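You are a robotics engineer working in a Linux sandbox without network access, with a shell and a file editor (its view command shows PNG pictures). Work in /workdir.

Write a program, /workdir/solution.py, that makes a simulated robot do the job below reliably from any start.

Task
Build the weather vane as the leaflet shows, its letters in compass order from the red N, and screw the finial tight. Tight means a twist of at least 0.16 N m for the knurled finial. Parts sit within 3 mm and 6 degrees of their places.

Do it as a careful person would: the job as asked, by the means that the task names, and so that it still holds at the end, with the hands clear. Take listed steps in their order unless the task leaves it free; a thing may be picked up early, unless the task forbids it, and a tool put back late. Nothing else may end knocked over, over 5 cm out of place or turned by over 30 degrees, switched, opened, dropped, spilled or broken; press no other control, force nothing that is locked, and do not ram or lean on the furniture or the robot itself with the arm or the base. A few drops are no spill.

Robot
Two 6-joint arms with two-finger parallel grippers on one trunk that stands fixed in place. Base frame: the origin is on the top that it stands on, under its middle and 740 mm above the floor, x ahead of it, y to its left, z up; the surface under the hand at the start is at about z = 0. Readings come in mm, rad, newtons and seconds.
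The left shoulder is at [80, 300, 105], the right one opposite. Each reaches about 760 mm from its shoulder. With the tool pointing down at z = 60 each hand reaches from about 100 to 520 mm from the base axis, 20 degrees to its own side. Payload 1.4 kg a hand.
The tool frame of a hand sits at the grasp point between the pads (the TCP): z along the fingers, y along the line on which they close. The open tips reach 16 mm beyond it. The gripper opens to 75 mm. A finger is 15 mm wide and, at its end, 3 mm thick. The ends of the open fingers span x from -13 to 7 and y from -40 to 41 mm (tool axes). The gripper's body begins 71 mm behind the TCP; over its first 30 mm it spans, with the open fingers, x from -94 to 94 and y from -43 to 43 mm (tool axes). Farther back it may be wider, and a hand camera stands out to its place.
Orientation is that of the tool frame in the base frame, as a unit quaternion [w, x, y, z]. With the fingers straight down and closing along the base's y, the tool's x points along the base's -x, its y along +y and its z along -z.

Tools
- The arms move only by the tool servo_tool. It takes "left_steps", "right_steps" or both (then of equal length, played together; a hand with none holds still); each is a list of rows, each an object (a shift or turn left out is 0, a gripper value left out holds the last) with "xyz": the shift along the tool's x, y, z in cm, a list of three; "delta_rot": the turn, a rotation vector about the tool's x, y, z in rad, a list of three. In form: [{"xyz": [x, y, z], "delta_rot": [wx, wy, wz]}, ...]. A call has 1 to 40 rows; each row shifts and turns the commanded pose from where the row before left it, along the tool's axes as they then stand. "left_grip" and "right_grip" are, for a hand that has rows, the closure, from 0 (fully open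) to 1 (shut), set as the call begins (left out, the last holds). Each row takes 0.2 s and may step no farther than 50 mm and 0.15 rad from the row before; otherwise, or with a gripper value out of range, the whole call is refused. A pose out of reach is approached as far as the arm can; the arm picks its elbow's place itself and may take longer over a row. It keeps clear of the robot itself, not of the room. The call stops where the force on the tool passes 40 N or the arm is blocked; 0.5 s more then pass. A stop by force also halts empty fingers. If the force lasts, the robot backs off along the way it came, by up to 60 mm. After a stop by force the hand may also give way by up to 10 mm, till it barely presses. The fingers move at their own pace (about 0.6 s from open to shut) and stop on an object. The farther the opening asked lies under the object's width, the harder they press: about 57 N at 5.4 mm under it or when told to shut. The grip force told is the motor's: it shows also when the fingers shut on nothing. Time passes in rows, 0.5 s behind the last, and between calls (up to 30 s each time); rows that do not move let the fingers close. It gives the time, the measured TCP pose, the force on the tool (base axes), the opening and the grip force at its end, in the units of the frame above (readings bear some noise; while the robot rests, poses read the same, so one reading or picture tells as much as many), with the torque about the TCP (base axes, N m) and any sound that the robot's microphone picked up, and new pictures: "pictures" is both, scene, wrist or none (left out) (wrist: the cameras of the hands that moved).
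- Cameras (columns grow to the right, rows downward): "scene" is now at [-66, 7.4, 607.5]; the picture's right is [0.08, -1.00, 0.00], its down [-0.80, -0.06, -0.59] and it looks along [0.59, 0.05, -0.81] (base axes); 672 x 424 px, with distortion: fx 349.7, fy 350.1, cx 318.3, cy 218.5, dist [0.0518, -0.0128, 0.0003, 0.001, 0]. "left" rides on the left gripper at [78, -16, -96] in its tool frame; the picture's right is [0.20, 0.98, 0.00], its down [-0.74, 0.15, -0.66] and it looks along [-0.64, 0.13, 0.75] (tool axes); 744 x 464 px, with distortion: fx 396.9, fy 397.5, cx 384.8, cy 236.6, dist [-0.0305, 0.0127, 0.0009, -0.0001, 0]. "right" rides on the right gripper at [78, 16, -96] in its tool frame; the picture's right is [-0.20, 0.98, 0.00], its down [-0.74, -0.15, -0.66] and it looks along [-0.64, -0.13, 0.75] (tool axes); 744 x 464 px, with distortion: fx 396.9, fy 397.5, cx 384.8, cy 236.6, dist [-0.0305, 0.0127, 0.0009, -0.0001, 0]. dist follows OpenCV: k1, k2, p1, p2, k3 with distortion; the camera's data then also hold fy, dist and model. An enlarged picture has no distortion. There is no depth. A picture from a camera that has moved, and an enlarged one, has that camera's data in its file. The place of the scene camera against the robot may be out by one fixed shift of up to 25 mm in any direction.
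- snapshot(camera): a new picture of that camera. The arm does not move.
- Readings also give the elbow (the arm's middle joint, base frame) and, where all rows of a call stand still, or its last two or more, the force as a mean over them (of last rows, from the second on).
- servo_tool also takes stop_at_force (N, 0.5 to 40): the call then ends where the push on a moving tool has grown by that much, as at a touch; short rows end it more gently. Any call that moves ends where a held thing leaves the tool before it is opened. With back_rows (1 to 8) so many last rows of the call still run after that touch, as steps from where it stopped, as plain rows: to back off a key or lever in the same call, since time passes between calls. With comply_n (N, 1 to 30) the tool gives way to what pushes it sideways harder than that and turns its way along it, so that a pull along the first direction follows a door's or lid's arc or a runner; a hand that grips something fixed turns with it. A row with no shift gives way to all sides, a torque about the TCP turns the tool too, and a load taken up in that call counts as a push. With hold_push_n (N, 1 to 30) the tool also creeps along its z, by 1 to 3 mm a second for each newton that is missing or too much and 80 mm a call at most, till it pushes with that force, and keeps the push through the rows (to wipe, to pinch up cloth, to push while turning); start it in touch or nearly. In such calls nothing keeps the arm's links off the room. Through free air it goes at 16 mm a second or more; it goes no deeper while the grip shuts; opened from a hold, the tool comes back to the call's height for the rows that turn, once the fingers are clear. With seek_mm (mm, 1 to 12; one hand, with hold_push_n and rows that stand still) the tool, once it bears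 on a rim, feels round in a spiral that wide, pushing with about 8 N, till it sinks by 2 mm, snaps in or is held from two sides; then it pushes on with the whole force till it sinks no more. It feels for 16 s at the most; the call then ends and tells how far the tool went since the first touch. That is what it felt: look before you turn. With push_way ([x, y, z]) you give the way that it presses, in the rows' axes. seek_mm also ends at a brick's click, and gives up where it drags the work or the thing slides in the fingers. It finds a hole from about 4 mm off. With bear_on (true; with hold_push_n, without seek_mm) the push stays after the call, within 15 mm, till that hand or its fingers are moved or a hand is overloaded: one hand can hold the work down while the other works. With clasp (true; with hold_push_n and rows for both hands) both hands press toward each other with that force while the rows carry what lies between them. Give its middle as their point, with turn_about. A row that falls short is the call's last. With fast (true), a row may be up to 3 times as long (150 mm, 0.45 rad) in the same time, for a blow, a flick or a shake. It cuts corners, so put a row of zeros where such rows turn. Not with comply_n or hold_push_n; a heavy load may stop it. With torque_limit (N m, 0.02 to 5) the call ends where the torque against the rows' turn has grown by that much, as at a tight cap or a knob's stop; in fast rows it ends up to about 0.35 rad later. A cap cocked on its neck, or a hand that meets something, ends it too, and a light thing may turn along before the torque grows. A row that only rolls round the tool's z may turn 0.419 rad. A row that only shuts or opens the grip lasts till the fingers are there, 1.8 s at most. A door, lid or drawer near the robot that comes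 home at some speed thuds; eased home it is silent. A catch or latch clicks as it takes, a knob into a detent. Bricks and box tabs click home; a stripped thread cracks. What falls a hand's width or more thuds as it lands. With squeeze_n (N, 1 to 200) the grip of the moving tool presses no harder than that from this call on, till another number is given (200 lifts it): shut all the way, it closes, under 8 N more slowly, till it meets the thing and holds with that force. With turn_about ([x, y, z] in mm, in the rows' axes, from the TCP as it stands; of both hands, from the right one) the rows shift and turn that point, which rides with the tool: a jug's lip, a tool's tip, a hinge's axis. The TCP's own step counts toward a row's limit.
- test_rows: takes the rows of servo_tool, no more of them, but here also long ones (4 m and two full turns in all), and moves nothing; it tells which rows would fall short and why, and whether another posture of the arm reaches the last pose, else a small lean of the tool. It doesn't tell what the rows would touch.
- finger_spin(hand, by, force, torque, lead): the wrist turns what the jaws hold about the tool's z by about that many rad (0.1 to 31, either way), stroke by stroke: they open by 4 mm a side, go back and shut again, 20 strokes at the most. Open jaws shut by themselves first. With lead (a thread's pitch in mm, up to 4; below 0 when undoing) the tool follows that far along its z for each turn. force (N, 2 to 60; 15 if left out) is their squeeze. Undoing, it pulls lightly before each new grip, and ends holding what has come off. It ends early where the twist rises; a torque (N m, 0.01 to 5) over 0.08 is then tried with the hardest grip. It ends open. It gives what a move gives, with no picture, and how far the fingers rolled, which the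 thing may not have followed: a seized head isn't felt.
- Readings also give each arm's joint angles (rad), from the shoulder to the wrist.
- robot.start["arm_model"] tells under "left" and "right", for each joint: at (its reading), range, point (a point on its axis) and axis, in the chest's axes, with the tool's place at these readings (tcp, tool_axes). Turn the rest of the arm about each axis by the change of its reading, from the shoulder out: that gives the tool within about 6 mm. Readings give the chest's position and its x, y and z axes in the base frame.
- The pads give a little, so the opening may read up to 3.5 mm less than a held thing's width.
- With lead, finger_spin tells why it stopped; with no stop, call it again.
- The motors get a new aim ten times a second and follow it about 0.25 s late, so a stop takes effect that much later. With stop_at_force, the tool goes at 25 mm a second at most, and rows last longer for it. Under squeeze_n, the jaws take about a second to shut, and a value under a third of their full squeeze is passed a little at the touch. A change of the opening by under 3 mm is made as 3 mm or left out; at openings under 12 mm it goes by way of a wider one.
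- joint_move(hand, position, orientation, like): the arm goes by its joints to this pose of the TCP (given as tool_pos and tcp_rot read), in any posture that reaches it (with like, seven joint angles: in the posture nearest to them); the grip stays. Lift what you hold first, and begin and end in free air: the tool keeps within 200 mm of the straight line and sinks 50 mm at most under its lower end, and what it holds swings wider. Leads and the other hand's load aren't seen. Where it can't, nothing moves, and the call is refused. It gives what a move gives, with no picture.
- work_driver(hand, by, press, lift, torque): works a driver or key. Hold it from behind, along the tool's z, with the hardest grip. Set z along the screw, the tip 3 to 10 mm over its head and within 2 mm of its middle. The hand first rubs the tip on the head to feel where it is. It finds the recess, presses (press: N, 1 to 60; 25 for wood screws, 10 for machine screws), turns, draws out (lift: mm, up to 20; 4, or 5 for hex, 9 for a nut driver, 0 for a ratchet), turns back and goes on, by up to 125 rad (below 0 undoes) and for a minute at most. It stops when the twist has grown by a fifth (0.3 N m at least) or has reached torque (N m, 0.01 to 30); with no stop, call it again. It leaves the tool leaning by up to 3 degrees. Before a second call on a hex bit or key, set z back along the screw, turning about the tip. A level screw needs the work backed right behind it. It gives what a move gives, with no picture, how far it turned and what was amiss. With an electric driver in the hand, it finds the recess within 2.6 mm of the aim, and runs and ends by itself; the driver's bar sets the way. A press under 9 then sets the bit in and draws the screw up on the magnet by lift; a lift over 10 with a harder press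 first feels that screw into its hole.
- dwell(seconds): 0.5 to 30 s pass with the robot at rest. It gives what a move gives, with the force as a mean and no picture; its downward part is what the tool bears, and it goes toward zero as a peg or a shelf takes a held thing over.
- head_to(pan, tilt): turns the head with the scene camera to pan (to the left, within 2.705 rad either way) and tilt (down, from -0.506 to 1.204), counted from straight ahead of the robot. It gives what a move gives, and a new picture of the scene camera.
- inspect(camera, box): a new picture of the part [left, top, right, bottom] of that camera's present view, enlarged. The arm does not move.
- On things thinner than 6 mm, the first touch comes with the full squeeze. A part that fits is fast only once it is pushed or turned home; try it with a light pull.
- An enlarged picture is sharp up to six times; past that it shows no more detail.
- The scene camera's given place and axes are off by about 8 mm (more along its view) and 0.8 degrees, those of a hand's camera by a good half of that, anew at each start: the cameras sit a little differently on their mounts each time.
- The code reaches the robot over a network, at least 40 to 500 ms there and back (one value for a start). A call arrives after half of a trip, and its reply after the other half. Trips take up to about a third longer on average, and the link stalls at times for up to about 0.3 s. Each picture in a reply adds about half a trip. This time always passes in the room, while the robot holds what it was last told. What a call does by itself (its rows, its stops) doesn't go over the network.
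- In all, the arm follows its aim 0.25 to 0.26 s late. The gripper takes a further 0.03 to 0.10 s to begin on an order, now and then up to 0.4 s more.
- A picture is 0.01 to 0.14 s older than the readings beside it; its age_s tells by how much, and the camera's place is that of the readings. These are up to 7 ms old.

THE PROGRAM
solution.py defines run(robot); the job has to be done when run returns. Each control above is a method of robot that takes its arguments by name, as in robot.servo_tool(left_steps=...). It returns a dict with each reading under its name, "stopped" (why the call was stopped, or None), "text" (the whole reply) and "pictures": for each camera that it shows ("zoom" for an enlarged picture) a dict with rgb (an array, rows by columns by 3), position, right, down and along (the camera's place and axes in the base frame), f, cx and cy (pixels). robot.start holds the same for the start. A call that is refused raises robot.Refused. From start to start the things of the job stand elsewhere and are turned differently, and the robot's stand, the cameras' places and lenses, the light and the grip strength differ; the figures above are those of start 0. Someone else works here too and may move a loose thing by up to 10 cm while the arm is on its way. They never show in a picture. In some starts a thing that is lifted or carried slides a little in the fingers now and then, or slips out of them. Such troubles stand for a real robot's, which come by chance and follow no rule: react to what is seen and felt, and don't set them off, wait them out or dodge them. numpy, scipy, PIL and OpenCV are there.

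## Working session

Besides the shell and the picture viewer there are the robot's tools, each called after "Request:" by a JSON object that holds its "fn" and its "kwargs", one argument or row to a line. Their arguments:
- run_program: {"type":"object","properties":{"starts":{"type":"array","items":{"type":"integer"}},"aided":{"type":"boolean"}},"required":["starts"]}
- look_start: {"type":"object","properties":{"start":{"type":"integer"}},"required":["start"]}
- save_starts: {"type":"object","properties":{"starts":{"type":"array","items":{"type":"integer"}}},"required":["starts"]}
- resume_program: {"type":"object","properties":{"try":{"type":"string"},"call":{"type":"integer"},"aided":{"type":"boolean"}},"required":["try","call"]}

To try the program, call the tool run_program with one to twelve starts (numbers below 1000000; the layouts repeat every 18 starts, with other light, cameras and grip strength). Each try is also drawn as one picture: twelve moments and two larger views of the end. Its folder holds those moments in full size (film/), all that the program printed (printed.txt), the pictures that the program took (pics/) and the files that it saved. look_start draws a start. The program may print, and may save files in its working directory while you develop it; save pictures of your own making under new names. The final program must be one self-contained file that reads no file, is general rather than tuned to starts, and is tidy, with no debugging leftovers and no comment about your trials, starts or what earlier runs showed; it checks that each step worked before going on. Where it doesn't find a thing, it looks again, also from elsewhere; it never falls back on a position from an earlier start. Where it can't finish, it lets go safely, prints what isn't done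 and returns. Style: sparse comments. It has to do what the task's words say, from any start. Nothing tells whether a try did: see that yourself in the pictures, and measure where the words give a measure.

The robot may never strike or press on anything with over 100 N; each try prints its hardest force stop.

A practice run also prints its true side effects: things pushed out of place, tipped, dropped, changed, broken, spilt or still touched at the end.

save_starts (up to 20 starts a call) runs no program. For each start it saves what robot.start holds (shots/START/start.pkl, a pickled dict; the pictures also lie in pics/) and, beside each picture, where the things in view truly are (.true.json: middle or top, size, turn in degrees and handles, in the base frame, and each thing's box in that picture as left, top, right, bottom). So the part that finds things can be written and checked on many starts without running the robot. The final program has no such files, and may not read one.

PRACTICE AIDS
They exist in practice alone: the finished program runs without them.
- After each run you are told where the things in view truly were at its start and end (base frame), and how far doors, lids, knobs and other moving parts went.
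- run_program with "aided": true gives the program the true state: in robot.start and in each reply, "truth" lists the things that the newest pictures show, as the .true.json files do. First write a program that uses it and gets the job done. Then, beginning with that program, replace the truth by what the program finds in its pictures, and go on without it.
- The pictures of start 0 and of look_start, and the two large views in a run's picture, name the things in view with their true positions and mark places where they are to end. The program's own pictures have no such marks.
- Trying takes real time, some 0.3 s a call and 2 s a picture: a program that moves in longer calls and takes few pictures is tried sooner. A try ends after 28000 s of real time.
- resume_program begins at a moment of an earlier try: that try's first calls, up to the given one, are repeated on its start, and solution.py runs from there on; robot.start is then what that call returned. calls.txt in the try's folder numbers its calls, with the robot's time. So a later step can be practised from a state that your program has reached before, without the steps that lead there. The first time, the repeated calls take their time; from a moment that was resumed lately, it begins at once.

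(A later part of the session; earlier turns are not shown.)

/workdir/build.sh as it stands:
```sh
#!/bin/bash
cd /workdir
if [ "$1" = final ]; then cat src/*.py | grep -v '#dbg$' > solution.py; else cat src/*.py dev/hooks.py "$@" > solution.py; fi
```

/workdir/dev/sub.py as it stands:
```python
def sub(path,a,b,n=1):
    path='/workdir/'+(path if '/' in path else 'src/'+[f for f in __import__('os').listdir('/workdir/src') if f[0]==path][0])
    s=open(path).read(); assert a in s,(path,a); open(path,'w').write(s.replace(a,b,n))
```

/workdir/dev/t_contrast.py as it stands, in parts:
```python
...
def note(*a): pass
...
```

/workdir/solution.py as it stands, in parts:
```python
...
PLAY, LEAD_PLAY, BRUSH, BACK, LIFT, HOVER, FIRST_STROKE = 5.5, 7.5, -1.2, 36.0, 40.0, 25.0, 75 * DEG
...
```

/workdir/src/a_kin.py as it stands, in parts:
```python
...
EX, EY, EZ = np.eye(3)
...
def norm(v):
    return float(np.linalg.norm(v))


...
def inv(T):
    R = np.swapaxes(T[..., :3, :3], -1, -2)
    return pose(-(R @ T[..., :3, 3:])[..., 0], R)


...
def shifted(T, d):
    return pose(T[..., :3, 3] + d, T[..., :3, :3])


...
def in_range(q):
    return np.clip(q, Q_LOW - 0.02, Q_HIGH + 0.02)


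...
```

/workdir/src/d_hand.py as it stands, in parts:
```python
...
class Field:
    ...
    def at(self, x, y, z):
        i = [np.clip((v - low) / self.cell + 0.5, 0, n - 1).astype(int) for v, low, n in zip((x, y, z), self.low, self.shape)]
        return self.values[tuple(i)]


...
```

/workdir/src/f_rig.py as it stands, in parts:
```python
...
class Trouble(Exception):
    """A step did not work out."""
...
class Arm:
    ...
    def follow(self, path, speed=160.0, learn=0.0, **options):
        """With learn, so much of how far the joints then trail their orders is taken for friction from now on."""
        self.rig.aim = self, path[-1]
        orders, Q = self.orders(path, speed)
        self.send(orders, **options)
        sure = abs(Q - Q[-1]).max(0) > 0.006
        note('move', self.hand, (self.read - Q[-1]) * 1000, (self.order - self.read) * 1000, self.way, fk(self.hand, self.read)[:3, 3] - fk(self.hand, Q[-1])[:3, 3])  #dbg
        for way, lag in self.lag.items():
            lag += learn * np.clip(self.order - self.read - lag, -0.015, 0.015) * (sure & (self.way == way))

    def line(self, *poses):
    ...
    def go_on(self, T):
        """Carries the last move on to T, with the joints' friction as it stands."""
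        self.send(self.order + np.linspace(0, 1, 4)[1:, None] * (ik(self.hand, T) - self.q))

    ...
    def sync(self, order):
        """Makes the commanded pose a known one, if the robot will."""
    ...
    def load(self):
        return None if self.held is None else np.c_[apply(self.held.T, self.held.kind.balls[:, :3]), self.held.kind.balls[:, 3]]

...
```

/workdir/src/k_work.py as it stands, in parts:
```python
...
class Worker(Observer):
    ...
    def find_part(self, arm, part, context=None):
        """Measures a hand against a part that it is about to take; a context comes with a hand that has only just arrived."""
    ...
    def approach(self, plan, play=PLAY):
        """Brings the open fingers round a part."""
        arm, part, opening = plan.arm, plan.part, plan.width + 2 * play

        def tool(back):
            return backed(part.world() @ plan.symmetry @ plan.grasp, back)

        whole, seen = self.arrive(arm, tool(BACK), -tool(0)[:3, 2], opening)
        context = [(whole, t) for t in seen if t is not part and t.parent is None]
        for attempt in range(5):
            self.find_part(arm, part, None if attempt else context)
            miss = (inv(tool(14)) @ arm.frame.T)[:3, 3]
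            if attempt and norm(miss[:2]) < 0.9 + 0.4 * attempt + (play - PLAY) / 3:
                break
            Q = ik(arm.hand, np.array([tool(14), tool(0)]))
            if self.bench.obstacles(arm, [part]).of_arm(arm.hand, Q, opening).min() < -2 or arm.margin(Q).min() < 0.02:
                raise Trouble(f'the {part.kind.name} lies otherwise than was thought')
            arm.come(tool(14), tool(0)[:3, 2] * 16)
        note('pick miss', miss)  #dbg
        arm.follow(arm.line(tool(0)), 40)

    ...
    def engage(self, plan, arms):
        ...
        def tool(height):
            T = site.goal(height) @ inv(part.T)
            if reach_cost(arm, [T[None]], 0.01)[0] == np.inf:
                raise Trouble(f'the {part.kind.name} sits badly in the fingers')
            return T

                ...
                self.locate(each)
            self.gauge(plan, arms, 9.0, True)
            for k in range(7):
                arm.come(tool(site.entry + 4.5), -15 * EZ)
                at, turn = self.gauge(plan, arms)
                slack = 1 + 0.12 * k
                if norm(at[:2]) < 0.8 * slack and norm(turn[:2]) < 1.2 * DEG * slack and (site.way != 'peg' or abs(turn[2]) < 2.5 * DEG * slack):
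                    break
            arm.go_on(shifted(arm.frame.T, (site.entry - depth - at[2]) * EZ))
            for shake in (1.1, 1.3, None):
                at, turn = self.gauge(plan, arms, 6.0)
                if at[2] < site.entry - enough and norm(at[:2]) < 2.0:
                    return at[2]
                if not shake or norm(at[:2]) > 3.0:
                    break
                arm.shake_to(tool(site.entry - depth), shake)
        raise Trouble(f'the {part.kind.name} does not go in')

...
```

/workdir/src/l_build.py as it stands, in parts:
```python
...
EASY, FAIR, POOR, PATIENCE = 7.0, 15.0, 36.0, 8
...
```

```bash
cd /workdir && cat src/l_build.py && sed -n 1,80p src/a_kin.py
```

```text
# ---------------------------------------------------------------- the job

EASY, FAIR, POOR, PATIENCE = 7.0, 15.0, 36.0, 8


class Builder(Worker):
    def __init__(self, rig, bench):
        super().__init__(rig, bench)
        self.tight, self.searched, self.round = False, False, 0

    def due(self):
        """The host of the next parts by the leaflet, and their kinds."""
        bench = self.bench
        stack = bench.on(bench.foot)
        for hub in stack:
            riders = [t.kind for t in bench.on(hub)]
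            if len(riders) < WAYS.get(hub.kind, 0):
                return hub, [CUP] if hub.kind is HUB3 else [kind for kind in LETTERS if kind not in riders]
        return bench.foot, list(STACK[len(stack):len(stack) + 1])

    def sites(self, kind, host):
        """Where a part of a kind may go on a host; on the foot, that is with any turn about the mast."""
        if host is self.bench.foot:
            seat = self.bench.seat_of(kind)
            entry, way = (MAST_TOP - seat[2, 3], 'screw' if kind is FINIAL else 'slide') if kind in STACK else (PEG, 'peg')
            return [Site(host, S @ seat, entry, way) for S in turns(24)]
        angles = np.arange(WAYS[host.kind]) * host.kind.period
        for rider in self.bench.on(host):
            at = heading(rider.T[:3, 3])
            if kind is CUP:
                angles = angles[abs(wrap(angles - at)) > 0.5]
            else:
                angles = angles[abs(wrap(angles - at + (LETTERS.index(kind) - LETTERS.index(rider.kind)) * PI / 2)) < 0.5]
        return [Site(host, pose(R=rz(a)) @ SOCKET, PEG, 'peg') for a in angles]

    def overhang(self, kind):
        """What will stand out from the vane by the time that a part of a kind is taken."""
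        level = self.bench.seat_of(kind)[2, 3]
        return self.bench.swept([k for k in (CUP, *LETTERS) if self.bench.seat_of(k)[2, 3] <= level and kind not in LETTERS], True)

    def onward_cost(self, part, without=(), early=False):
        """What it would cost to fit a part from where it lies, with its hub turned to suit."""
        bench, kind = self.bench, part.kind
        free = [t for t in bench.fitted() if kind not in STACK and any(s.kind is (HUB3 if kind is CUP else HUB4) for s in t.chain())]
        options = pick_options(bench, part, without, self.overhang(kind) if early else ())
        return plan_transfer(bench, part, options, self.sites(kind, bench.foot), [*free, *without]).cost

    def next_cost(self, part):
        return min(self.onward_cost(part), 15 + pick_cost(pick_options(self.bench, part)))

    def risk(self, part):
        """What it will cost to pick a part up once the vane has grown."""
        return pick_cost(pick_options(self.bench, part, extra=self.overhang(part.kind)))

    def clearing(self, kinds):
        """The move, if any is needed, that takes a later part from where the growing vane would shut it in."""
        bench = self.bench
        for part in [t for t in bench.on(None) if t.kind in PARTS and t.kind not in kinds and t.clearings < 2]:
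            later = self.risk(part)
            options = pick_options(bench, part) if later > 5.5 else []
            if pick_cost(options) + 1.5 < later:
                plan = plan_put_down(bench, part, options, lambda: self.onward_cost(part, early=True), self.round)
                if plan.cost < np.inf:
                    return plan
        return None

    def choose(self, parts, host):
        """The best next move: straight to the vane, after a turn of the hub, by way of the table, clearing a neighbour, or a shove."""
        bench = self.bench
        options = {part: pick_options(bench, part) for part in parts}
        best = cheaper(plan_transfer(bench, part, options[part], self.sites(part.kind, host)) for part in parts)
        if best.cost > EASY and host is not bench.foot:
            plans = [plan for part in parts for plan in plan_with_turn(bench, part, options[part], self.sites(part.kind, host))]
            for plan in sorted(plans, key=lambda plan: plan.cost)[:8]:
                if plan.cost >= best.cost or not plan.turn:
                    break
                plan.sweep = self.choose_sweep(host, plan.turn)
                plan.cost += max(0.0, plan.sweep.cost - 8) / 2
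                best = cheaper([best, plan])
        for part in parts:
            if best.cost > FAIR:
                plan = plan_put_down(bench, part, options[part], lambda: self.onward_cost(part) + 3, self.round)
                best = cheaper([best, plan])
        for part in parts:
            near = [t for t in bench.on(None) if t.kind in PARTS and t.clearings < 3 and t not in parts and norm(t.middle() - part.middle()) < t.solid.radius + 110]
            for other in near if best.cost > FAIR else []:
                cost = self.onward_cost(part, [other])
                if cost + 5 < best.cost:
                    best = cheaper([best, plan_put_down(bench, other, pick_options(bench, other), lambda: cost + 3 + self.risk(other), self.round)])
        for part in parts:
            if part.shoves < 5 and (best.cost == np.inf or best.cost > POOR and pick_cost(options[part]) > POOR / 2):
                best = cheaper([best, plan_shove(bench, part, lambda: 10 + self.next_cost(part))])
        return best

    def choose_sweep(self, hub, turn):
        """Leads a hub through as much of a turn as a hand does well at once."""
        plans = [plan_sweep(self.bench, hub, turn / parts) for parts in (1, 1.5, 2, 3, 4.5) if parts == 1 or abs(turn / parts) > 0.3]
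        return min(plans, key=lambda plan: plan.cost + 5 * abs(turn / (plan.turn or 1e-6)))

    def begin(self):
        """Calibrates the hands' cameras, parks the arms and surveys the table."""
        for hand, arm in self.arms.items():
            arm.follow([vec(arm.q[0], -0.35, 1.7, 1.25, 0, 0)], 200)
            arm.sync(arm.order)
            arm.follow([vec(-0.3 * SIDE[hand], -0.2, 1.9, 1.3, 0, 0)], 200, learn=0.7)
            self.calibrate_camera(arm)
            arm.follow([vec(SIDE[hand], -0.3, 1.5, 1.3, 0, 0), PARK[hand]], 220, learn=0.7)
        self.rig.turn_head(0.0, 0.9)
        self.bench.survey()
        for arm in self.arms.values():
            self.calibrate_arm(arm)

    def deliver(self, arm, host, kinds, wish=None):
        """Takes a held part to the vane if it is due and can get there, and else to the table."""
        bench, part = self.bench, arm.held
        if bench.on(host) and host is not bench.foot:
            self.find_hub(host, [self.arms[OTHER[arm.hand]]])
        options = [(arm, inv(part.T)[None], vec(arm.width), vec(0), np.eye(4)[None])]
        if wish and wish.site.way == 'lay':
            plan = plan_transfer(bench, part, options, [wish.site])
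        else:
            plan = plan_transfer(bench, part, options, self.sites(part.kind, host)) if part.kind in kinds else Plan()
        if plan.cost > (wish.cost if wish else 0) + FAIR:
            plan = cheaper([plan, plan_put_down(bench, part, options, lambda: 8 + min(40, self.onward_cost(part, early=True)), self.round)])
        for tilt in (0.3, 0.7, 1.1, 1.5):
            if plan.cost == np.inf:
                plan = plan_put_down(bench, part, options, lambda: 0.0, self.round, tilt)
        if plan.cost == np.inf:
            raise Trouble(f'there is no place for the {part.kind.name}')
        note('DELIVER', plan.site.way, plan.cost, plan.height)  #dbg
        if plan.site.way == 'lay':
            self.lay(plan)
        else:
            self.place(plan, self.post_watcher(plan))

    def advance(self):
        """Makes the next move; gives False when there is none left."""
        bench = self.bench
        host, kinds = self.due()
        for arm in self.arms.values():
            if arm.held:
                self.deliver(arm, host, kinds if arm.fumbles < 2 else [])
                return True
        if not kinds:
            return self.finish()
        for part in bench.on(None):
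            if part.kind in PARTS and not part.checked:
                self.examine(part)
                return True
        parts = [t for t in bench.on(None) if t.kind in kinds]
        if bench.missing(PARTS) and not (parts and self.searched):
            self.searched = True
            self.look_around()
            if not any(t.kind in kinds for t in bench.on(None)):
                raise Trouble(f'the {kinds[0].name} is not found')
            return True
        plan = host is not bench.foot and self.clearing(kinds) or self.choose(parts, host)
        if plan.cost == np.inf:
            parts[0].checked = False
            raise Trouble(f'no hand gets at the {parts[0].kind.name}')
        note('PLAN', plan.part.kind.name, plan.arm.hand, *((plan.site.way, plan.cost, plan.width, plan.height, plan.turn / DEG) if plan.shove is None else ('SHOVE', plan.cost, plan.shove, plan.rest[:3, 3])))  #dbg
        if plan.shove is not None:
            plan.part.shoves += 1
            self.shove(plan)
        elif plan.turn:
            self.sweep(host, plan.sweep)
        else:
            plan.part.clearings += plan.part.kind not in kinds
            if plan.site.way != 'lay':
                self.post_watcher(plan)
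            self.pick(plan)
            self.deliver(plan.arm, host, kinds, plan)
        return True

    def finish(self):
        """Screws the finial tight and looks the vane over; gives True if something is left to do."""
        bench = self.bench
        if not self.tight:
            self.screw(bench.on(bench.foot)[-1])
            self.tight = True
        for arm in self.arms.values():
            self.park(arm)
        for hub in bench.on(bench.foot):
            for rider in bench.on(hub):
                rider.checked = False
        bench.review()
        return bool(self.due()[1])

    def get_clear(self, arm):
        """Lets go of nothing but air, and draws a hand back from whatever it is near."""
        if arm.held and arm.shut_past(arm.width):
            self.bench.things.remove(arm.held)
            arm.held = None
        if not arm.held and arm.opening < arm.width + PLAY:
            arm.grip(arm.width + 2 * PLAY)
        if self.bench.obstacles(arm).of_arm(arm.hand, arm.q[None], arm.opening, arm.load())[0] < 12:
            if arm.held:
                over_mast = arm.held.kind in STACK and norm((arm.held.world() - self.bench.foot.T)[:2, 3]) < 30
                arm.follow(arm.line(shifted(arm.frame.T, max(25, (MAST_TOP + 15 - arm.held.world()[2, 3]) * over_mast) * EZ)), 50)
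            else:
                self.back_off(arm)

    def recover(self):
        """Gets the hands clear and looks at everything anew."""
        for step in (self.get_clear, self.park):
            for arm in self.arms.values():
                step(arm)
        self.bench.review()

    def build(self):
        """Works till the vane is complete or nothing gets better; gives what is left undone."""
        troubles, most, failed = 0, 0, None
        for self.round in range(self.round, 150):
            learnt = {arm: (arm.fixes, arm.bias) for arm in self.arms.values()}
            try:
                if self.bench.sight is None:
                    self.begin()
                elif failed:
                    self.recover()
                failed = None
                checkpoint(self)  #dbg
                if not self.advance():
                    return None
            except Exception as trouble:
                note('TROUBLE', trouble if isinstance(trouble, Trouble) else traceback.format_exc())  #dbg
                failed, troubles = str(trouble), troubles + 1
                arm, q = self.rig.aim
                arm.mishaps.append(fk(arm.hand, q))
                for arm in self.arms.values():
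                    arm.fumbles += 1
                    if learnt[arm][0]:
                        arm.fixes, arm.bias = learnt[arm]
                        arm.update()
            count = len(self.bench.fitted())
            most, troubles = max(most, count), troubles * (count <= most)
            if troubles > PATIENCE:
                break
        return failed or 'the moves ran out'

    def give_up(self):
        """Lays down what is held and parks the arms."""
        for arm in self.arms.values():
            for step in (self.get_clear, lambda arm: arm.held and self.deliver(arm, self.bench.foot, []), self.park):
                try:
                    step(arm)
                except Exception as trouble:
                    print(f'The {arm.hand} hand is not clear: {trouble}')


def run(robot):
    robot = Counted(robot)  #dbg
    rig = Rig(robot)
    builder = Builder(rig, Bench(rig))
    why = builder.build()
    if why:
        builder.give_up()
        undone = Counter(PARTS) - Counter(t.kind for t in builder.bench.fitted())
        print(f'Stopped: {why}.')
        print('Not fitted:', ', '.join(kind.name for kind in undone.elements()) or 'nothing', '- the finial is', 'tight.' if builder.tight else 'not tight.')
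    else:
        print('The weather vane is built and its finial is tight.')
    note('END', why, rig.reply['time_s'])  #dbg
"""Builds the weather vane: sleeves, hubs, letters, cups and fish go onto the mast, then the finial is screwed tight."""
import itertools
import math
from collections import Counter

import numpy as np
import cv2
from scipy import ndimage
from scipy.spatial import ConvexHull, cKDTree
from scipy.spatial.transform import Rotation as Rot

EX, EY, EZ = np.eye(3)
PI, DEG = math.pi, math.pi / 180
SIDE = {'left': 1.0, 'right': -1.0}
OTHER = {'left': 'right', 'right': 'left'}


# ---------------------------------------------------------------- geometry (poses are 4x4, singly or in stacks)

def vec(*a):
    return np.array(a, float)


def norm(v):
    return float(np.linalg.norm(v))


def unit(v):
    v = np.asarray(v, float)
    return v / (np.linalg.norm(v, axis=-1, keepdims=True) + 1e-12)


def wrap(a, period=2 * PI):
    return (a + period / 2) % period - period / 2


def rot(v):
    return cv2.Rodrigues(np.asarray(v, float).reshape(3, 1))[0]


def rotvec(R):
    return Rot.from_matrix(R).as_rotvec()


def spin(axis, a):
    R, i, j = np.zeros(np.shape(a) + (3, 3)), (axis + 1) % 3, (axis + 2) % 3
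    R[..., axis, axis] = 1
    R[..., i, i] = R[..., j, j] = np.cos(a)
    R[..., j, i] = np.sin(a)
    R[..., i, j] = -R[..., j, i]
    return R


def rx(a):
    return spin(0, a)


def ry(a):
    return spin(1, a)


def rz(a):
    return spin(2, a)


def pose(p=(0, 0, 0), R=np.eye(3)):
    T = np.zeros(np.broadcast_shapes(np.shape(p)[:-1], np.shape(R)[:-2]) + (4, 4))
    T[..., :3, :3], T[..., :3, 3], T[..., 3, 3] = R, p, 1
    return T


def inv(T):
    R = np.swapaxes(T[..., :3, :3], -1, -2)
    return pose(-(R @ T[..., :3, 3:])[..., 0], R)


def apply(T, P):
    if T.ndim == 2:
        return np.asarray(P, float) @ T[:3, :3].T + T[:3, 3]
    return np.asarray(P, float) @ np.swapaxes(T[:, :3, :3], 1, 2) + T[:, None, :3, 3]
```

```bash
cd /workdir && cat src/i_plan.py; cat dev/hooks.py
```

```text
# ---------------------------------------------------------------- choosing grasps

PLAY, LEAD_PLAY, BRUSH, BACK, LIFT, HOVER, FIRST_STROKE = 5.5, 7.5, -1.2, 36.0, 40.0, 25.0, 75 * DEG
SHOVE, TABLE = 35.0, Frame(pose())


class Grasps:
    """Tool poses on a part, from families (pinched point, closing axes, width, depth in the fingers, step, cost)."""

    def __init__(self, kind, families, symmetries=(np.eye(4),)):
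        poses, widths, costs = [], [], []
        P = kind.solid.P[::len(kind.solid.P) // 350 + 1]
        for point, axes, width, depth, step, cost in families:
            frames = np.array([np.c_[np.cross(y, z), y, z] for y in axes for z in [unit(np.cross(y, EX + 1e-6 * EZ))]])
            R = (frames[:, None, None] @ ry(np.arange(0, 360, step) * DEG)[:, None] @ rz(vec(0, PI))).reshape(-1, 3, 3)
            T = pose(point - R @ vec(-2, 0, depth), R)
            local = apply(inv(T), P)
            gaps = [hand_gaps(local, width + 2.4)[0] + 2] + [g for back in (0, 12, 25) for g in hand_gaps(local + (0, 0, back), width + 2 * PLAY)]
            T = T[np.min(gaps, (0, 2)) > 2]
            poses.append(T)
            widths += [width] * len(T)
            costs += [cost] * len(T)
        self.T, self.width, self.cost, self.symmetries = np.concatenate(poses), np.array(widths), np.array(costs), np.array(symmetries)


def turns(n):
    return pose(R=rz(np.arange(n) * 2 * PI / n))


GRASPS = {}


def grasps_of(kind):
    if kind not in GRASPS:
        round_rod = [rx(a) @ EY for a in np.arange(0, 180, 10) * DEG]
        if kind in (LONG_SLEEVE, BRASS_SLEEVE):
            h = kind.solid.points[:, 2].max()
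            grasps = Grasps(kind, [((0, 0, h - 6), [EY], 18, 9, 3, 0), ((0, 0, h - 16), [EY], 18, 9, 6, 1)],
                            [*turns(24), *(turns(24) @ pose((0, 0, h), rx(PI)))])
        elif kind in (HUB3, HUB4):
            families = [((23, 0, 14), [EY], 14.6, 10, 3, 0)] + [((0, 0, 14), [EY], 57.2, 10, 5, 1)] * (kind is HUB4)
            grasps = Grasps(kind, families, turns(round(2 * PI / kind.period)))
        elif kind is FINIAL:
            grasps = Grasps(kind, [((0, 0, 11.5), [EY], 28, 9, 5, 0)], turns(24))
        elif kind is FISH:
            grasps = Grasps(kind, [((0, 0, 15), [EY], 20, 9, 5, 0)] + [((x, 0, 13), round_rod, 6, 10, 15, x / 10) for x in (26, 45, 64)])
        else:
            places = (16, 21.5, 27) if kind is CUP else (20, 30, 39)
            families = [((x, 0, 7), round_rod, 6, depth, 15, cost) for x in places for depth, cost in ((10.5, 0), (12.8, 1.5))]
            families += [((0, 0, 9), [EY], 12.5, 11, 10, 0), ((0, 0, -11), [EX, EY], 8, 12.5, 15, 5)]
            families += [((56.8, 0.5, 7), [ry(a * DEG) @ EZ for a in (-40, -20, 0, 20, 40)], 41.6, 12.5, 10, 7)] * (kind is CUP)
            grasps = Grasps(kind, families)
            grasps.cost = grasps.cost + 3 * abs(grasps.T[:, 2, 1]) * (kind is not CUP)
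        GRASPS[kind] = grasps
    return GRASPS[kind]


def reach_cost(arm, poses, least=0.05):
    """For each candidate (last axis of a stack of poses), what it costs to come near the joints' limits."""
    Q = ik(arm.hand, np.asarray(poses))
    margin = arm.margin(Q).min(0)
    return np.where(margin > least, 60 * np.maximum(0, 0.35 - margin) ** 2 + 10 * (margin < 0.09) + arm.shyness(np.asarray(poses)).max(0), np.inf)


def room_cost(arm, poses, opening, obstacles):
    """For each candidate, what it costs to come near other things."""
    gap = np.full(len(opening), FAR)
    for T in poses:
        live = gap > BRUSH
        gap[live] = np.minimum(gap[live], obstacles.of_arm(arm.hand, ik(arm.hand, T[live]), opening[live]))
    return np.where(gap > BRUSH, 12 * np.exp(-gap / 3.5) + 2 * np.exp(-gap / 15) + 10 * (gap < 0.5), np.inf)


def sight_cost(arm, poses, opening, mouths, eye):
    """For each site and grasp, what it costs that the hand hides the site from an eye."""
    P = mouths[:, None] + unit(eye - mouths)[:, None] * np.arange(12, 230, 18)[:, None]
    local = (P[:, None] - poses[..., None, :3, 3]) @ poses[..., :3, :3]
    return 2.0 * np.clip(1 - np.min(hand_gaps(local, opening[:, None], SIDE[arm.hand]), (0, 3)) / 10, 0, 1)


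def cheapest(bound, rest):
    """Index and cost of the best candidate, given a cheap share of the cost and a function for the rest."""
    order, best = np.argsort(bound, axis=None), (None, np.inf)
    for k in range(0, np.isfinite(bound).sum(), 60):
        chunk = order[k:k + 60]
        if bound.flat[chunk[0]] + 0.2 + k / 250 >= best[1]:
            break
        cost = bound.flat[chunk] + rest(*np.unravel_index(chunk, bound.shape))
        if cost.min() < best[1]:
            best = np.unravel_index(chunk[cost.argmin()], bound.shape), cost.min()
    return best


class Site:
    """Where a part goes: its seat on a host, how far above that it begins to engage, and how it gets there."""

    def __init__(self, host, seat, entry, way):
        self.host, self.seat, self.entry, self.way = host, seat, entry, way

    def goal(self, height=0.0):
        return self.host.world() @ shifted(self.seat, height * EZ)

    def mouth(self):
        return self.goal(self.entry * (self.way != 'peg'))[:3, 3]


class Plan:
    def __init__(self, cost=np.inf, **details):
        self.cost, self.turn, self.shove = cost, 0.0, None
        self.__dict__.update(details)


def cheaper(plans):
    return min(plans, key=lambda plan: plan.cost, default=Plan())


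def pick_options(bench, part, without=(), extra=()):
    """For each arm, the grasps that can take a part from where it is, with their costs and best symmetries."""
    grasps, options = grasps_of(part.kind), []
    tool = (part.world() @ grasps.symmetries)[:, None] @ grasps.T
    for arm in bench.rig.arms.values():
        cost = np.where(tool[..., 2, 2] < 0.2, grasps.cost, np.inf)
        live = np.isfinite(cost)
        cost[live] += reach_cost(arm, [tool[live], backed(tool[live], BACK), shifted(tool[live], LIFT * EZ)])
        live = np.isfinite(cost)
        poses = [tool[live], backed(tool[live], BACK / 2), backed(tool[live], BACK), shifted(tool[live], LIFT * EZ)]
        opening = np.broadcast_to(grasps.width, cost.shape)[live] + 2 * PLAY
        cost[live] += room_cost(arm, poses, opening, bench.obstacles(arm, [part, *without], True, extra))
        live = np.isfinite(cost.min(0))
        if live.any():
            options.append((arm, grasps.T[live], grasps.width[live], cost.min(0)[live], grasps.symmetries[cost.argmin(0)[live]]))
    return options


def pick_cost(options):
    return min([costs.min() for _, _, _, costs, _ in options], default=np.inf)


def release_heights(arm, tool, opening, site, obstacles):
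    """How far above its seat each grasp has to let go of a part that slides down the mast, and what the way costs."""
    heights, costs = np.full(len(tool), np.inf), np.full(len(tool), np.inf)
    live = np.ones(len(tool), bool)
    worst = np.zeros(len(tool))
    for height in [site.entry + HOVER, *np.linspace(site.entry - 12, 0, int(site.entry / 14) + 1)]:
        T = shifted(tool[live], height * EZ)
        poses = [T, backed(T, BACK)] if height < site.entry else [T]
        worst[live] = np.maximum(worst[live], room_cost(arm, poses, opening[live], obstacles) + reach_cost(arm, poses))
        cost = worst + 0.04 * height + 0.0008 * height ** 2 + (np.inf if height > site.entry else 0)
        heights, costs = np.where(cost < costs, height, heights), np.minimum(cost, costs)
        live &= np.isfinite(worst)
    return heights, costs


def plan_transfer(bench, part, options, sites, without=()):
    """The best of some ways to hold a part, at the best of some sites."""
    site, goals, plans = sites[0], np.array([s.goal() for s in sites]), []
    for arm, grasps, widths, costs, symmetries in options:
        obstacles = bench.obstacles(arm, [part, *without], alone=True)
        tool = goals[:, None] @ grasps
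        poses = [shifted(tool, (site.entry + HOVER) * EZ)]
        if site.way == 'screw':
            poses += [(goals @ pose(site.entry * EZ, rz(-a)))[:, None] @ grasps for a in np.linspace(0, FIRST_STROKE, 4)]
        elif site.way != 'slide':
            poses += [tool, backed(tool, BACK / 2), backed(tool, BACK)]
        bound = costs + reach_cost(arm, poses)
        if site.way != 'lay':
            bound += sight_cost(arm, shifted(tool, site.entry * EZ), widths, np.array([s.mouth() for s in sites]), bench.rig.scene.world()[:3, 3])
        heights = np.zeros(bound.shape)

        def rest(s, g):
            if site.way != 'slide':
                return room_cost(arm, [T[s, g] for T in poses], widths[g] + 2 * PLAY, obstacles)
            heights[s, g], cost = release_heights(arm, tool[s, g], widths[g] + 2 * PLAY, site, obstacles)
            return cost

        best, cost = cheapest(bound, rest)
        if best:
            s, g = best
            plans.append(Plan(cost, arm=arm, part=part, symmetry=symmetries[g], grasp=grasps[g], width=widths[g], site=sites[s], height=heights[s, g]))
    return cheaper(plans)


def plan_with_turn(bench, part, options, sites):
    """Transfers into a socket for which its hub has first to be turned."""
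    hub, turns_tried = sites[0].host, np.arange(-12, 12) * PI / 12
    start, plans = hub.T, []
    for turn in turns_tried:
        hub.T = start @ pose(R=rz(turn))
        plans.append(plan_transfer(bench, part, options, sites))
    hub.T = start
    costs = np.array([plan.cost for plan in plans])
    for plan, turn, *near in zip(plans, turns_tried, np.roll(costs, 1), np.roll(costs, -1)):
        plan.cost, plan.turn = np.mean(np.minimum(near + [plan.cost], plan.cost + 12)) + 2 + 1.2 * abs(turn), turn
    return plans


def plan_sweep(bench, hub, turn):
    """A loose hold on something that stands out from a hub, with which a hand can lead it round by turn."""
    riders, plans = bench.on(hub), []
    swings = hub.world() @ pose(R=rz(np.linspace(0, turn, int(abs(turn) / 0.3) + 2))) @ inv(hub.world())
    for arm in bench.rig.arms.values():
        fixed = bench.obstacles(arm, riders + [hub], alone=True)
        for part in riders + [hub]:
            grasps, moving = grasps_of(part.kind), bench.obstacles(arm, [part], alone=True)
            G = (grasps.symmetries[:, None] @ grasps.T).reshape(-1, 4, 4)
            widths = np.tile(grasps.width, len(grasps.symmetries))
            tool = part.world() @ G
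            lever = np.linalg.norm((tool[:, :3, 3] - hub.world()[:3, 3])[:, :2], axis=1)
            first = [tool, backed(tool, BACK / 2), backed(tool, BACK)]
            later = [S @ tool for S in swings[1:]] + [swings[-1] @ first[-1]]
            bound = np.where((abs(tool[:, 2, 1]) < 0.5) & (tool[:, 2, 2] < 0) & (widths < 15), 120 / (lever + 1) + 4 * abs(tool[:, 2, 1]), np.inf)
            live = np.isfinite(bound)
            bound[live] += reach_cost(arm, [T[live] for T in first + later])
            best, cost = cheapest(bound, lambda g: room_cost(arm, [T[g] for T in first], widths[g] + 2 * LEAD_PLAY, moving)
                                  + room_cost(arm, [T[g] for T in later], widths[g] + 2 * LEAD_PLAY, fixed))
            if best:
                plans.append(Plan(cost, arm=arm, part=part, symmetry=np.eye(4), grasp=G[best], width=widths[best], turn=turn))
    return cheaper(plans)


def plan_put_down(bench, part, options, onward, seed, tilt=0.0):
    """The best way to lay a part on a free spot of the table, counting what the function onward says the next step costs."""
    rng, kind, plans = np.random.default_rng(seed), part.kind, []
    spots = rng.uniform((170, -380, 0), (480, 380, 0), (400, 3))
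    poses = np.array([resting(kind, rz(a) @ rx(tilt) @ rz(b) @ kind.rests[rng.integers(len(kind.rests))], spot)
                      for spot, (a, b) in zip(spots, rng.uniform(0, 2 * PI, (400, 2)))])
    room = bench.obstacles(bench.rig.arms['left'], [part]).of_load(kind.balls, poses)
    poses = poses[(room > 28) & (np.linalg.norm(spots - bench.foot.T[:3, 3], axis=1) > 120 + kind.solid.radius / 2)]
    state = part.T, part.parent
    for T in poses[:90] if options else []:
        plan = plan_transfer(bench, part, options, [Site(TABLE, T, 10.0, 'lay')])
        if plan.cost < cheaper(plans).cost:
            part.T, part.parent = T, None
            plan.cost += onward()
            part.T, part.parent = state
            plans += [plan] * int(np.isfinite(plan.cost))
        if len(plans) > 7:
            break
    return cheaper(plans)


def slid(part, contact, shift):
    """The likely pose of a part on the table after a point of it has been pushed by a shift."""
    P = part.balls()[:, :2]
    x, y = contact[:2] - P.mean(0)
    return shifted(turning(rz((x * shift[1] - y * shift[0]) / (P.var(0).sum() + x * x + y * y + 50)), contact) @ part.T, shift)


def plan_push(bench, part, ball, way):
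    """The best pose of the nearly shut fingers from which to push a ball of a part along a way."""
    tips, plans = np.vstack([finger.points + s * PLAY * EY for s, finger in FINGERS.items()]), []
    for arm in bench.rig.arms.values():
        *angles, run_up = grid(heading(ball[:3] - BASE[arm.hand]) + vec(-0.5, 0, 0.5), vec(0, 20, 35, 45, 55) * DEG, np.arange(8) * PI / 4, (12, 20))
        R = tool_rot(*angles)
        tool = pose(ball[:3] - way * (ball[3] + run_up[:, None]) - 16 * R[..., 2], R)
        tool[:, 2, 3] += max(2.5, ball[2] - 2) - apply(tool, tips)[..., 2].min(1)
        first = [tool, backed(tool, BACK / 2), backed(tool, BACK)]
        later = [shifted(tool, way * (run_up[:, None] + SHOVE - 8) * t) for t in (0.33, 0.67, 1)]
        before, after, opening = bench.obstacles(arm, alone=True), bench.obstacles(arm, [part], alone=True), np.full(len(R), 2 * PLAY)
        best, cost = cheapest(reach_cost(arm, first + later + [backed(later[-1], BACK)]), lambda g: (
            room_cost(arm, [T[g] for T in first], opening[g], before) + room_cost(arm, [T[g] for T in later], opening[g], after)) / 2)
        if best:
            plans.append(Plan(cost, arm=arm, part=part, symmetry=np.eye(4), grasp=inv(part.T) @ tool[best], width=0.0,
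                              shove=way * (run_up[best] + SHOVE - 8), rest=slid(part, ball[:3], way * SHOVE)))
    return cheaper(plans)


def plan_shove(bench, part, onward):
    """A push that slides a part out of an awkward place, counting what the function onward says the next step costs."""
    start, balls, pushes, plans = part.T, part.balls(), [], []
    low = balls[balls[:, 2] - balls[:, 3] < 13]
    ends = {(low[:, :2] @ way[:2] - low[:, 3]).argmin() for way in ring(1, 0, 8)} if len(low) else []
    others = bench.obstacles(bench.rig.arms['left'], [part])
    for ball, way in itertools.product([low[k] for k in ends], unit(ring(1, 0, 12))):
        T = slid(part, ball[:3], way * SHOVE)
        room, before = others.of_load(part.kind.balls, np.array([T, start]))
        if room > min(before, 5) - 1 and way @ unit(part.middle() - ball[:3]) > -0.35:
            remote = min(abs(norm(apply(T, part.solid.centre) - base) - 350) for base in BASE.values())
            pushes.append((remote / 4 - room / 5, ball, way, T))
    for rank, ball, way, T in sorted(pushes, key=lambda push: push[0]):
        plan = plan_push(bench, part, ball, way)
        if plan.cost < np.inf and len(plans) < 14:
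            part.T = T
            plan.cost += min(onward(), 70 + rank)
            part.T = start
            plans.append(plan)
    return cheaper(plans)


def plan_strokes(bench, finial):
    """The arm, grasp and range of angles that turn the finial farthest at a time, clear of the fish however it swings."""
    grasps, step, plans = grasps_of(FINIAL), 6 * DEG, []
    tool = (bench.foot.world() @ pose((0, 0, SEATS[-1] + 2)) @ turns(60))[:, None] @ grasps.T
    for arm in bench.rig.arms.values():
        obstacles = bench.obstacles(arm, [finial], alone=True, extra=bench.swept([FISH, CUP]))
        cost = np.where(tool[..., 2, 2] < 0, reach_cost(arm, [tool, shifted(tool, 10 * EZ)]), np.inf)
        live = cost < 2.5
        cost[live] += room_cost(arm, [tool[live]], np.full(live.sum(), 28 + 2 * PLAY), obstacles) / 2
        cost[~live] = np.inf
        for count in range(6, 31):
            worst = np.max([np.roll(cost, -k, 0) for k in range(count + 1)], 0)
            k, g = np.unravel_index(worst.argmin(), worst.shape)
            plans.append(Plan(worst[k, g] + 12 / (count * step), arm=arm, part=finial, symmetry=np.eye(4), grasp=grasps.T[g],
                              width=grasps.width[g], height=0.0, start=(k + count) * step, turn=count * step))
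    return cheaper(plans)

import pickle, time, os, traceback
_T0=time.time(); _N=[0]; _LOG=[None]; _RIG=[None]; _CALLS=[0]
def _fmt(x):
    if isinstance(x,np.ndarray): return '['+' '.join(_fmt(v) for v in x)+']'
    if isinstance(x,(float,np.floating)): return f'{x:.2f}'.rstrip('0').rstrip('.') if abs(x)<10 else f'{x:.1f}'.rstrip('0').rstrip('.')
    if isinstance(x,(list,tuple)): return '('+' '.join(_fmt(v) for v in x)+')'
    return str(x)
def note(*a):
    if a[0]=='move' and not MOVES: return
    if _LOG[0] is None: _LOG[0]=open('log.txt','w')
    print(f'{time.time()-_T0:.0f}s c{_CALLS[0]} i{_N[0]}',*map(_fmt,a),file=_LOG[0],flush=True)
SHOW=True; MOVES=False
def show(tag,views,bodies):
    if SHOW:
        ims=[]
        for view in views:
            im=(255*(view.rgb[:,:,::-1]/255.)**0.75).astype(np.uint8)
            for b in bodies:
                o=Outline(view,b,bodies,220); o.match(0.6)
                if not len(o.P): continue
                r=o.misses()[0]; good=(o.found>0)&(abs(r)<0.3+0.9*o.mm)
                for u,g in zip(o.u,good): cv2.circle(im,tuple(np.int32(u*8)),9,(0,200,0) if g else (255,0,255),-1,cv2.LINE_AA,3)
            ims.append(im if len(views)==1 else cv2.resize(im,(640,400),interpolation=cv2.INTER_AREA))
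        cv2.imwrite(f'i{_N[0]:03d}_{tag}.jpg',np.hstack(ims),[1,80])
    _N[0]+=1
class Counted:
    def __init__(s,robot): s.r=robot; s.start=robot.start; s.Refused=robot.Refused
    def __getattr__(s,n):
        def f(**k):
            _CALLS[0]+=1
            return getattr(s.r,n)(**k)
        return f
BOSS = Kind('boss', 'copper', [drum(10, 0, 26)], [beads((0, 0, 8), (0, 0, 18), 10.5)])
ALLKINDS={k.name:k for k in [LONG_SLEEVE,BRASS_SLEEVE,HUB4,HUB3,CUP,FISH,FINIAL,FOOT,LETTER_RACK,CUP_RACK,LEAFLET,BOSS]+LETTERS}
def checkpoint(w,extra=None):
    rig,b=w.rig,w.bench; frames=b.things+[a.frame for a in rig.arms.values()]
    st=dict(calls=_CALLS[0],wall=b.wall,head=rig.head.T,scene=rig.scene.T,lenses={n:{k:v for k,v in l.items() if k in('rgb','f','cx','cy','dist')} for n,l in rig.lenses.items()},extra=extra,
        things=[(t.kind.name,t.T,frames.index(t.parent) if t.parent else None,{k:getattr(t,k) for k in ('quality','checked','disturbed','clearings')}) for t in b.things],round=w.round,tight=w.tight,
        arms={h:dict(mishaps=a.mishaps,fumbles=a.fumbles,fixes=a.fixes,bias=a.bias,lag=a.lag,way=a.way,order=a.order,mount=a.mount.T,held=b.things.index(a.held) if a.held else None,width=a.width) for h,a in rig.arms.items()})
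    for l in st['lenses'].values(): l['rgb']=l['rgb'].shape
    pickle.dump(st,open(f'ck{_CALLS[0]}.pkl','wb')); note('CHECKPOINT',_CALLS[0])
def restore(robot,path):
    global _T0; _T0=time.time()
    st=pickle.load(open(path,'rb')); _CALLS[0]=st['calls']
    fake=dict(position=[0,0,0],right=EX,down=EY,along=EZ)
    robot.start=dict(robot.start); robot.start['pictures']={n:dict(fake,**dict(l,rgb=np.zeros(l['rgb'],np.uint8))) for n,l in st['lenses'].items()}
    rig=Rig(robot); b=Bench(rig); w=(Builder if 'Builder' in globals() else Worker)(rig,b); b.wall=st['wall']; rig.head.T=st['head']; rig.scene.T=st['scene']
    b.things=[Thing(ALLKINDS[n],T) for n,T,_,_ in st['things']]; frames=b.things+[a.frame for a in rig.arms.values()]; b.foot=b.things[0]
    for t,(_,_,p,q) in zip(b.things,st['things']): t.parent=None if p is None else frames[p]; t.__dict__.update(q)
    for h,a in rig.arms.items():
        s=st['arms'][h]; a.bias=s.get('bias',np.zeros(6)); a.fixes,a.lag,a.way,a.order,a.mount.T=s['fixes'] if 'fixes' in s else [(q,fk(h,q+e)) for q,e in s['errors']],s['lag'],s['way'],s['order'],s['mount']
        a.held=None if s['held'] is None else b.things[s['held']]; a.width=s['width']; a.mishaps=s.get('mishaps',[]); a.fumbles=s.get('fumbles',0); a.update()
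    w.round=st['round']; w.tight=st.get('tight',False); w.searched=True; L=pickle.load(open(os.path.dirname(path)+'/survey.pkl','rb')); pickle.dump(L,open('survey.pkl','wb')); q=L[1]
    b.sight=Sight(View(cv2.imdecode(q[0],1),q[1],q[2],rig.scene),b.wall)
    return w,st['extra']
def keep_survey(whole,view):
    if not os.path.exists('survey.pkl'): pickle.dump([(cv2.imencode('.png',v.rgb)[1],v.f,v.centre,v.frame.parent.T) for v in (whole,view)],open('survey.pkl','wb'))
def _statics():
    L=[]
    for k in ALLKINDS.values(): L+=[k,k.solid]
    return L+[FINGERS[1],FINGERS[-1],BODIES['left'],BODIES['right'],TABLE]+LINKS
_SAVED={}
class _P(pickle.Pickler):
    def persistent_id(s,o):
        if id(o) in s.ids: return ('s',s.ids[id(o)])
        if isinstance(o,type) and globals().get(o.__name__) is o: return ('c',o.__name__)
        if isinstance(o,(Counted,Sight)): return ('n',)
        if isinstance(o,np.ndarray) and o.ndim==3 and o.size>50000:
            if o.dtype!=np.uint8: return ('n',)
            key=(o.shape,int(o[::7,::7].sum()))
            if key not in _SAVED: _SAVED[key]=len(_SAVED); cv2.imwrite(f'm/p{_SAVED[key]}.png',o,[16,1])
            return ('i',_SAVED[key])
def dump(*a):
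    if not SHOW: return
    os.makedirs('m',exist_ok=True)
    with open(f'm/{_N[0]}.pkl','wb') as f:
        p=_P(f); p.ids={id(o):k for k,o in enumerate(_statics())}; p.dump(a)
def undump(d,n):
    import glob
    d=glob.glob(f'/workdir/runs/{d}*')[0]; S=_statics()
    class U(pickle.Unpickler):
        def persistent_load(s,p):
            if p[0]=='s': return S[p[1]]
            if p[0]=='c': return globals()[p[1]]
            if p[0]=='i': return cv2.imread(f'{d}/m/p{p[1]}.png')
    a=U(open(f'{d}/m/{n}.pkl','rb')).load()
    for v in list(a[2])+[c[0] for c in a[6]]: v.__init__(v.rgb,v.f,v.centre,v.frame,v.blockers,v.inner)
    for r in a[0].arms.values():
        if not hasattr(r,'fixes'): r.fixes=[(q,fk(r.hand,q+e)) for q,e in r.errors]; r.bias=np.zeros(6)
    return a
```

```bash
cd /workdir && cp -r src bak/src9 && cat > /tmp/e.py <<'EOF'
exec(open('/workdir/dev/sub.py').read())
sub('f', """        for way, lag in self.lag.items():
            lag += learn * np.clip(self.order - self.read - lag, -0.015, 0.015) * (sure & (self.way == way))
""", """        if learn and abs(self.order - self.read).max() > 0.07:
            note('RESYNC', self.hand, (self.order - self.read) * 1000, self.read)  #dbg
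            self.way = np.zeros(6)
            self.sync(in_range(self.read))
        for way, lag in self.lag.items():
            lag += learn * np.clip(self.order - self.read - lag, -0.015, 0.015) * (sure & (self.way == way))
            lag[:] = way * np.clip(way * lag, -0.012, 0.045)
""")
sub('k', """        for attempt in range(5):
            self.find_part(arm, part, None if attempt else context)
            miss = (inv(tool(14)) @ arm.frame.T)[:3, 3]
            if attempt and norm(miss[:2]) < 0.9 + 0.4 * attempt + (play - PLAY) / 3:
                break
""", """        for attempt in itertools.count():
            self.find_part(arm, part, None if attempt else context)
            miss = (inv(tool(14)) @ arm.frame.T)[:3, 3]
            if attempt and norm(miss[:2]) < 0.9 + 0.4 * attempt + (play - PLAY) / 3:
                break
            if attempt == 6:
                part.checked = part.parent is not None
                raise Trouble(f'the hand does not line up with the {part.kind.name}')
""")
sub('k', """                    break
            arm.go_on(shifted(arm.frame.T, (site.entry - depth - at[2]) * EZ))
""", """                    break
            if norm(at[:2]) > 2.5:
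                continue
            arm.go_on(shifted(arm.frame.T, (site.entry - depth - at[2]) * EZ))
""")
sub('l', "if plan.cost > (wish.cost if wish else 0) + FAIR:", "if plan.cost > max(FAIR, wish.cost + 5 if wish else 0):")
sub('l', "part.shoves < 5", "part.shoves < 7")
EOF
python3 /tmp/e.py; grep -h " move " runs/*/log.txt 2>/dev/null | head -3; python3 - <<'EOF'
import pickle,glob,numpy as np
np.set_printoptions(precision=0,suppress=True,linewidth=200)
L=[]
for f in glob.glob('/workdir/runs/03[0-3]*/ck*.pkl'):
    st=pickle.load(open(f,'rb'))
    for h,a in st['arms'].items(): L.append(np.r_[a['lag'][1],a['lag'][-1]]*1000)
L=np.array(L); print(len(L))
for p in (0,0.5,2,10,50,90,98,99.5,100): print(p,np.percentile(L,p,axis=0))
EOF
```

```text
1s c1 i0 move left [-5.71 -13.1 11.2 -5.11 -14.7 -0.83] [5.71 -6.94 10.8 -17.9 -0.29 13.8] [0 -1 1 -1 -1 1] [-1.84 1.06 -0.16]
2s c3 i0 move left [-0.07 10.6 3.36 18 10.8 -5.07] [-8.93 9.36 18.6 5 4.21 -7.93] [-1 1 1 1 1 -1] [-5.07 -0.56 -2.52]
7s c8 i0 move left [9.29 0.56 -3.13 -5.43 -14.1 17.2] [-0.29 12 -18.9 17.9 -0.95 -4.25] [1 1 -1 1 -1 1] [-6.51 0.42 1.26]
448
0 [  -5.   -4.   -8.  -23.   -4.  -12.  -43. -121.  -42. -131.  -46.  -61.]
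0.5 [ -4.  -1.  -7. -14.  -3. -12. -43. -61. -38. -94. -46. -61.]
2 [ -1.   3.  -1.  -6.   3.  -8. -43. -42. -32. -47. -46. -61.]
10 [  1.   7.   6.   2.   8.   1. -11. -29. -25. -36. -19. -21.]
50 [  6.  16.  14.  10.  13.  11.  -6. -18. -15. -19. -12. -12.]
90 [12. 24. 29. 20. 21. 18.  2. -9.  2. -4. -7. -7.]
98 [28. 35. 37. 26. 24. 22.  6.  8. 10.  4. -3. -3.]
99.5 [31. 38. 73. 34. 28. 25. 12.  8. 12.  6. -0. -0.]
100 [ 31.  41. 104.  34.  40.  91.  12.   8.  12.   9.   1.   1.]
```

```bash
cd /workdir && ./build.sh && python3 -c "import py_compile; py_compile.compile('solution.py', doraise=True)" && python3 -m pyflakes solution.py 2>/dev/null | head; df -h /workdir | tail -1
```

```text
/dev/vda        252G   14G   69G  17% /
```

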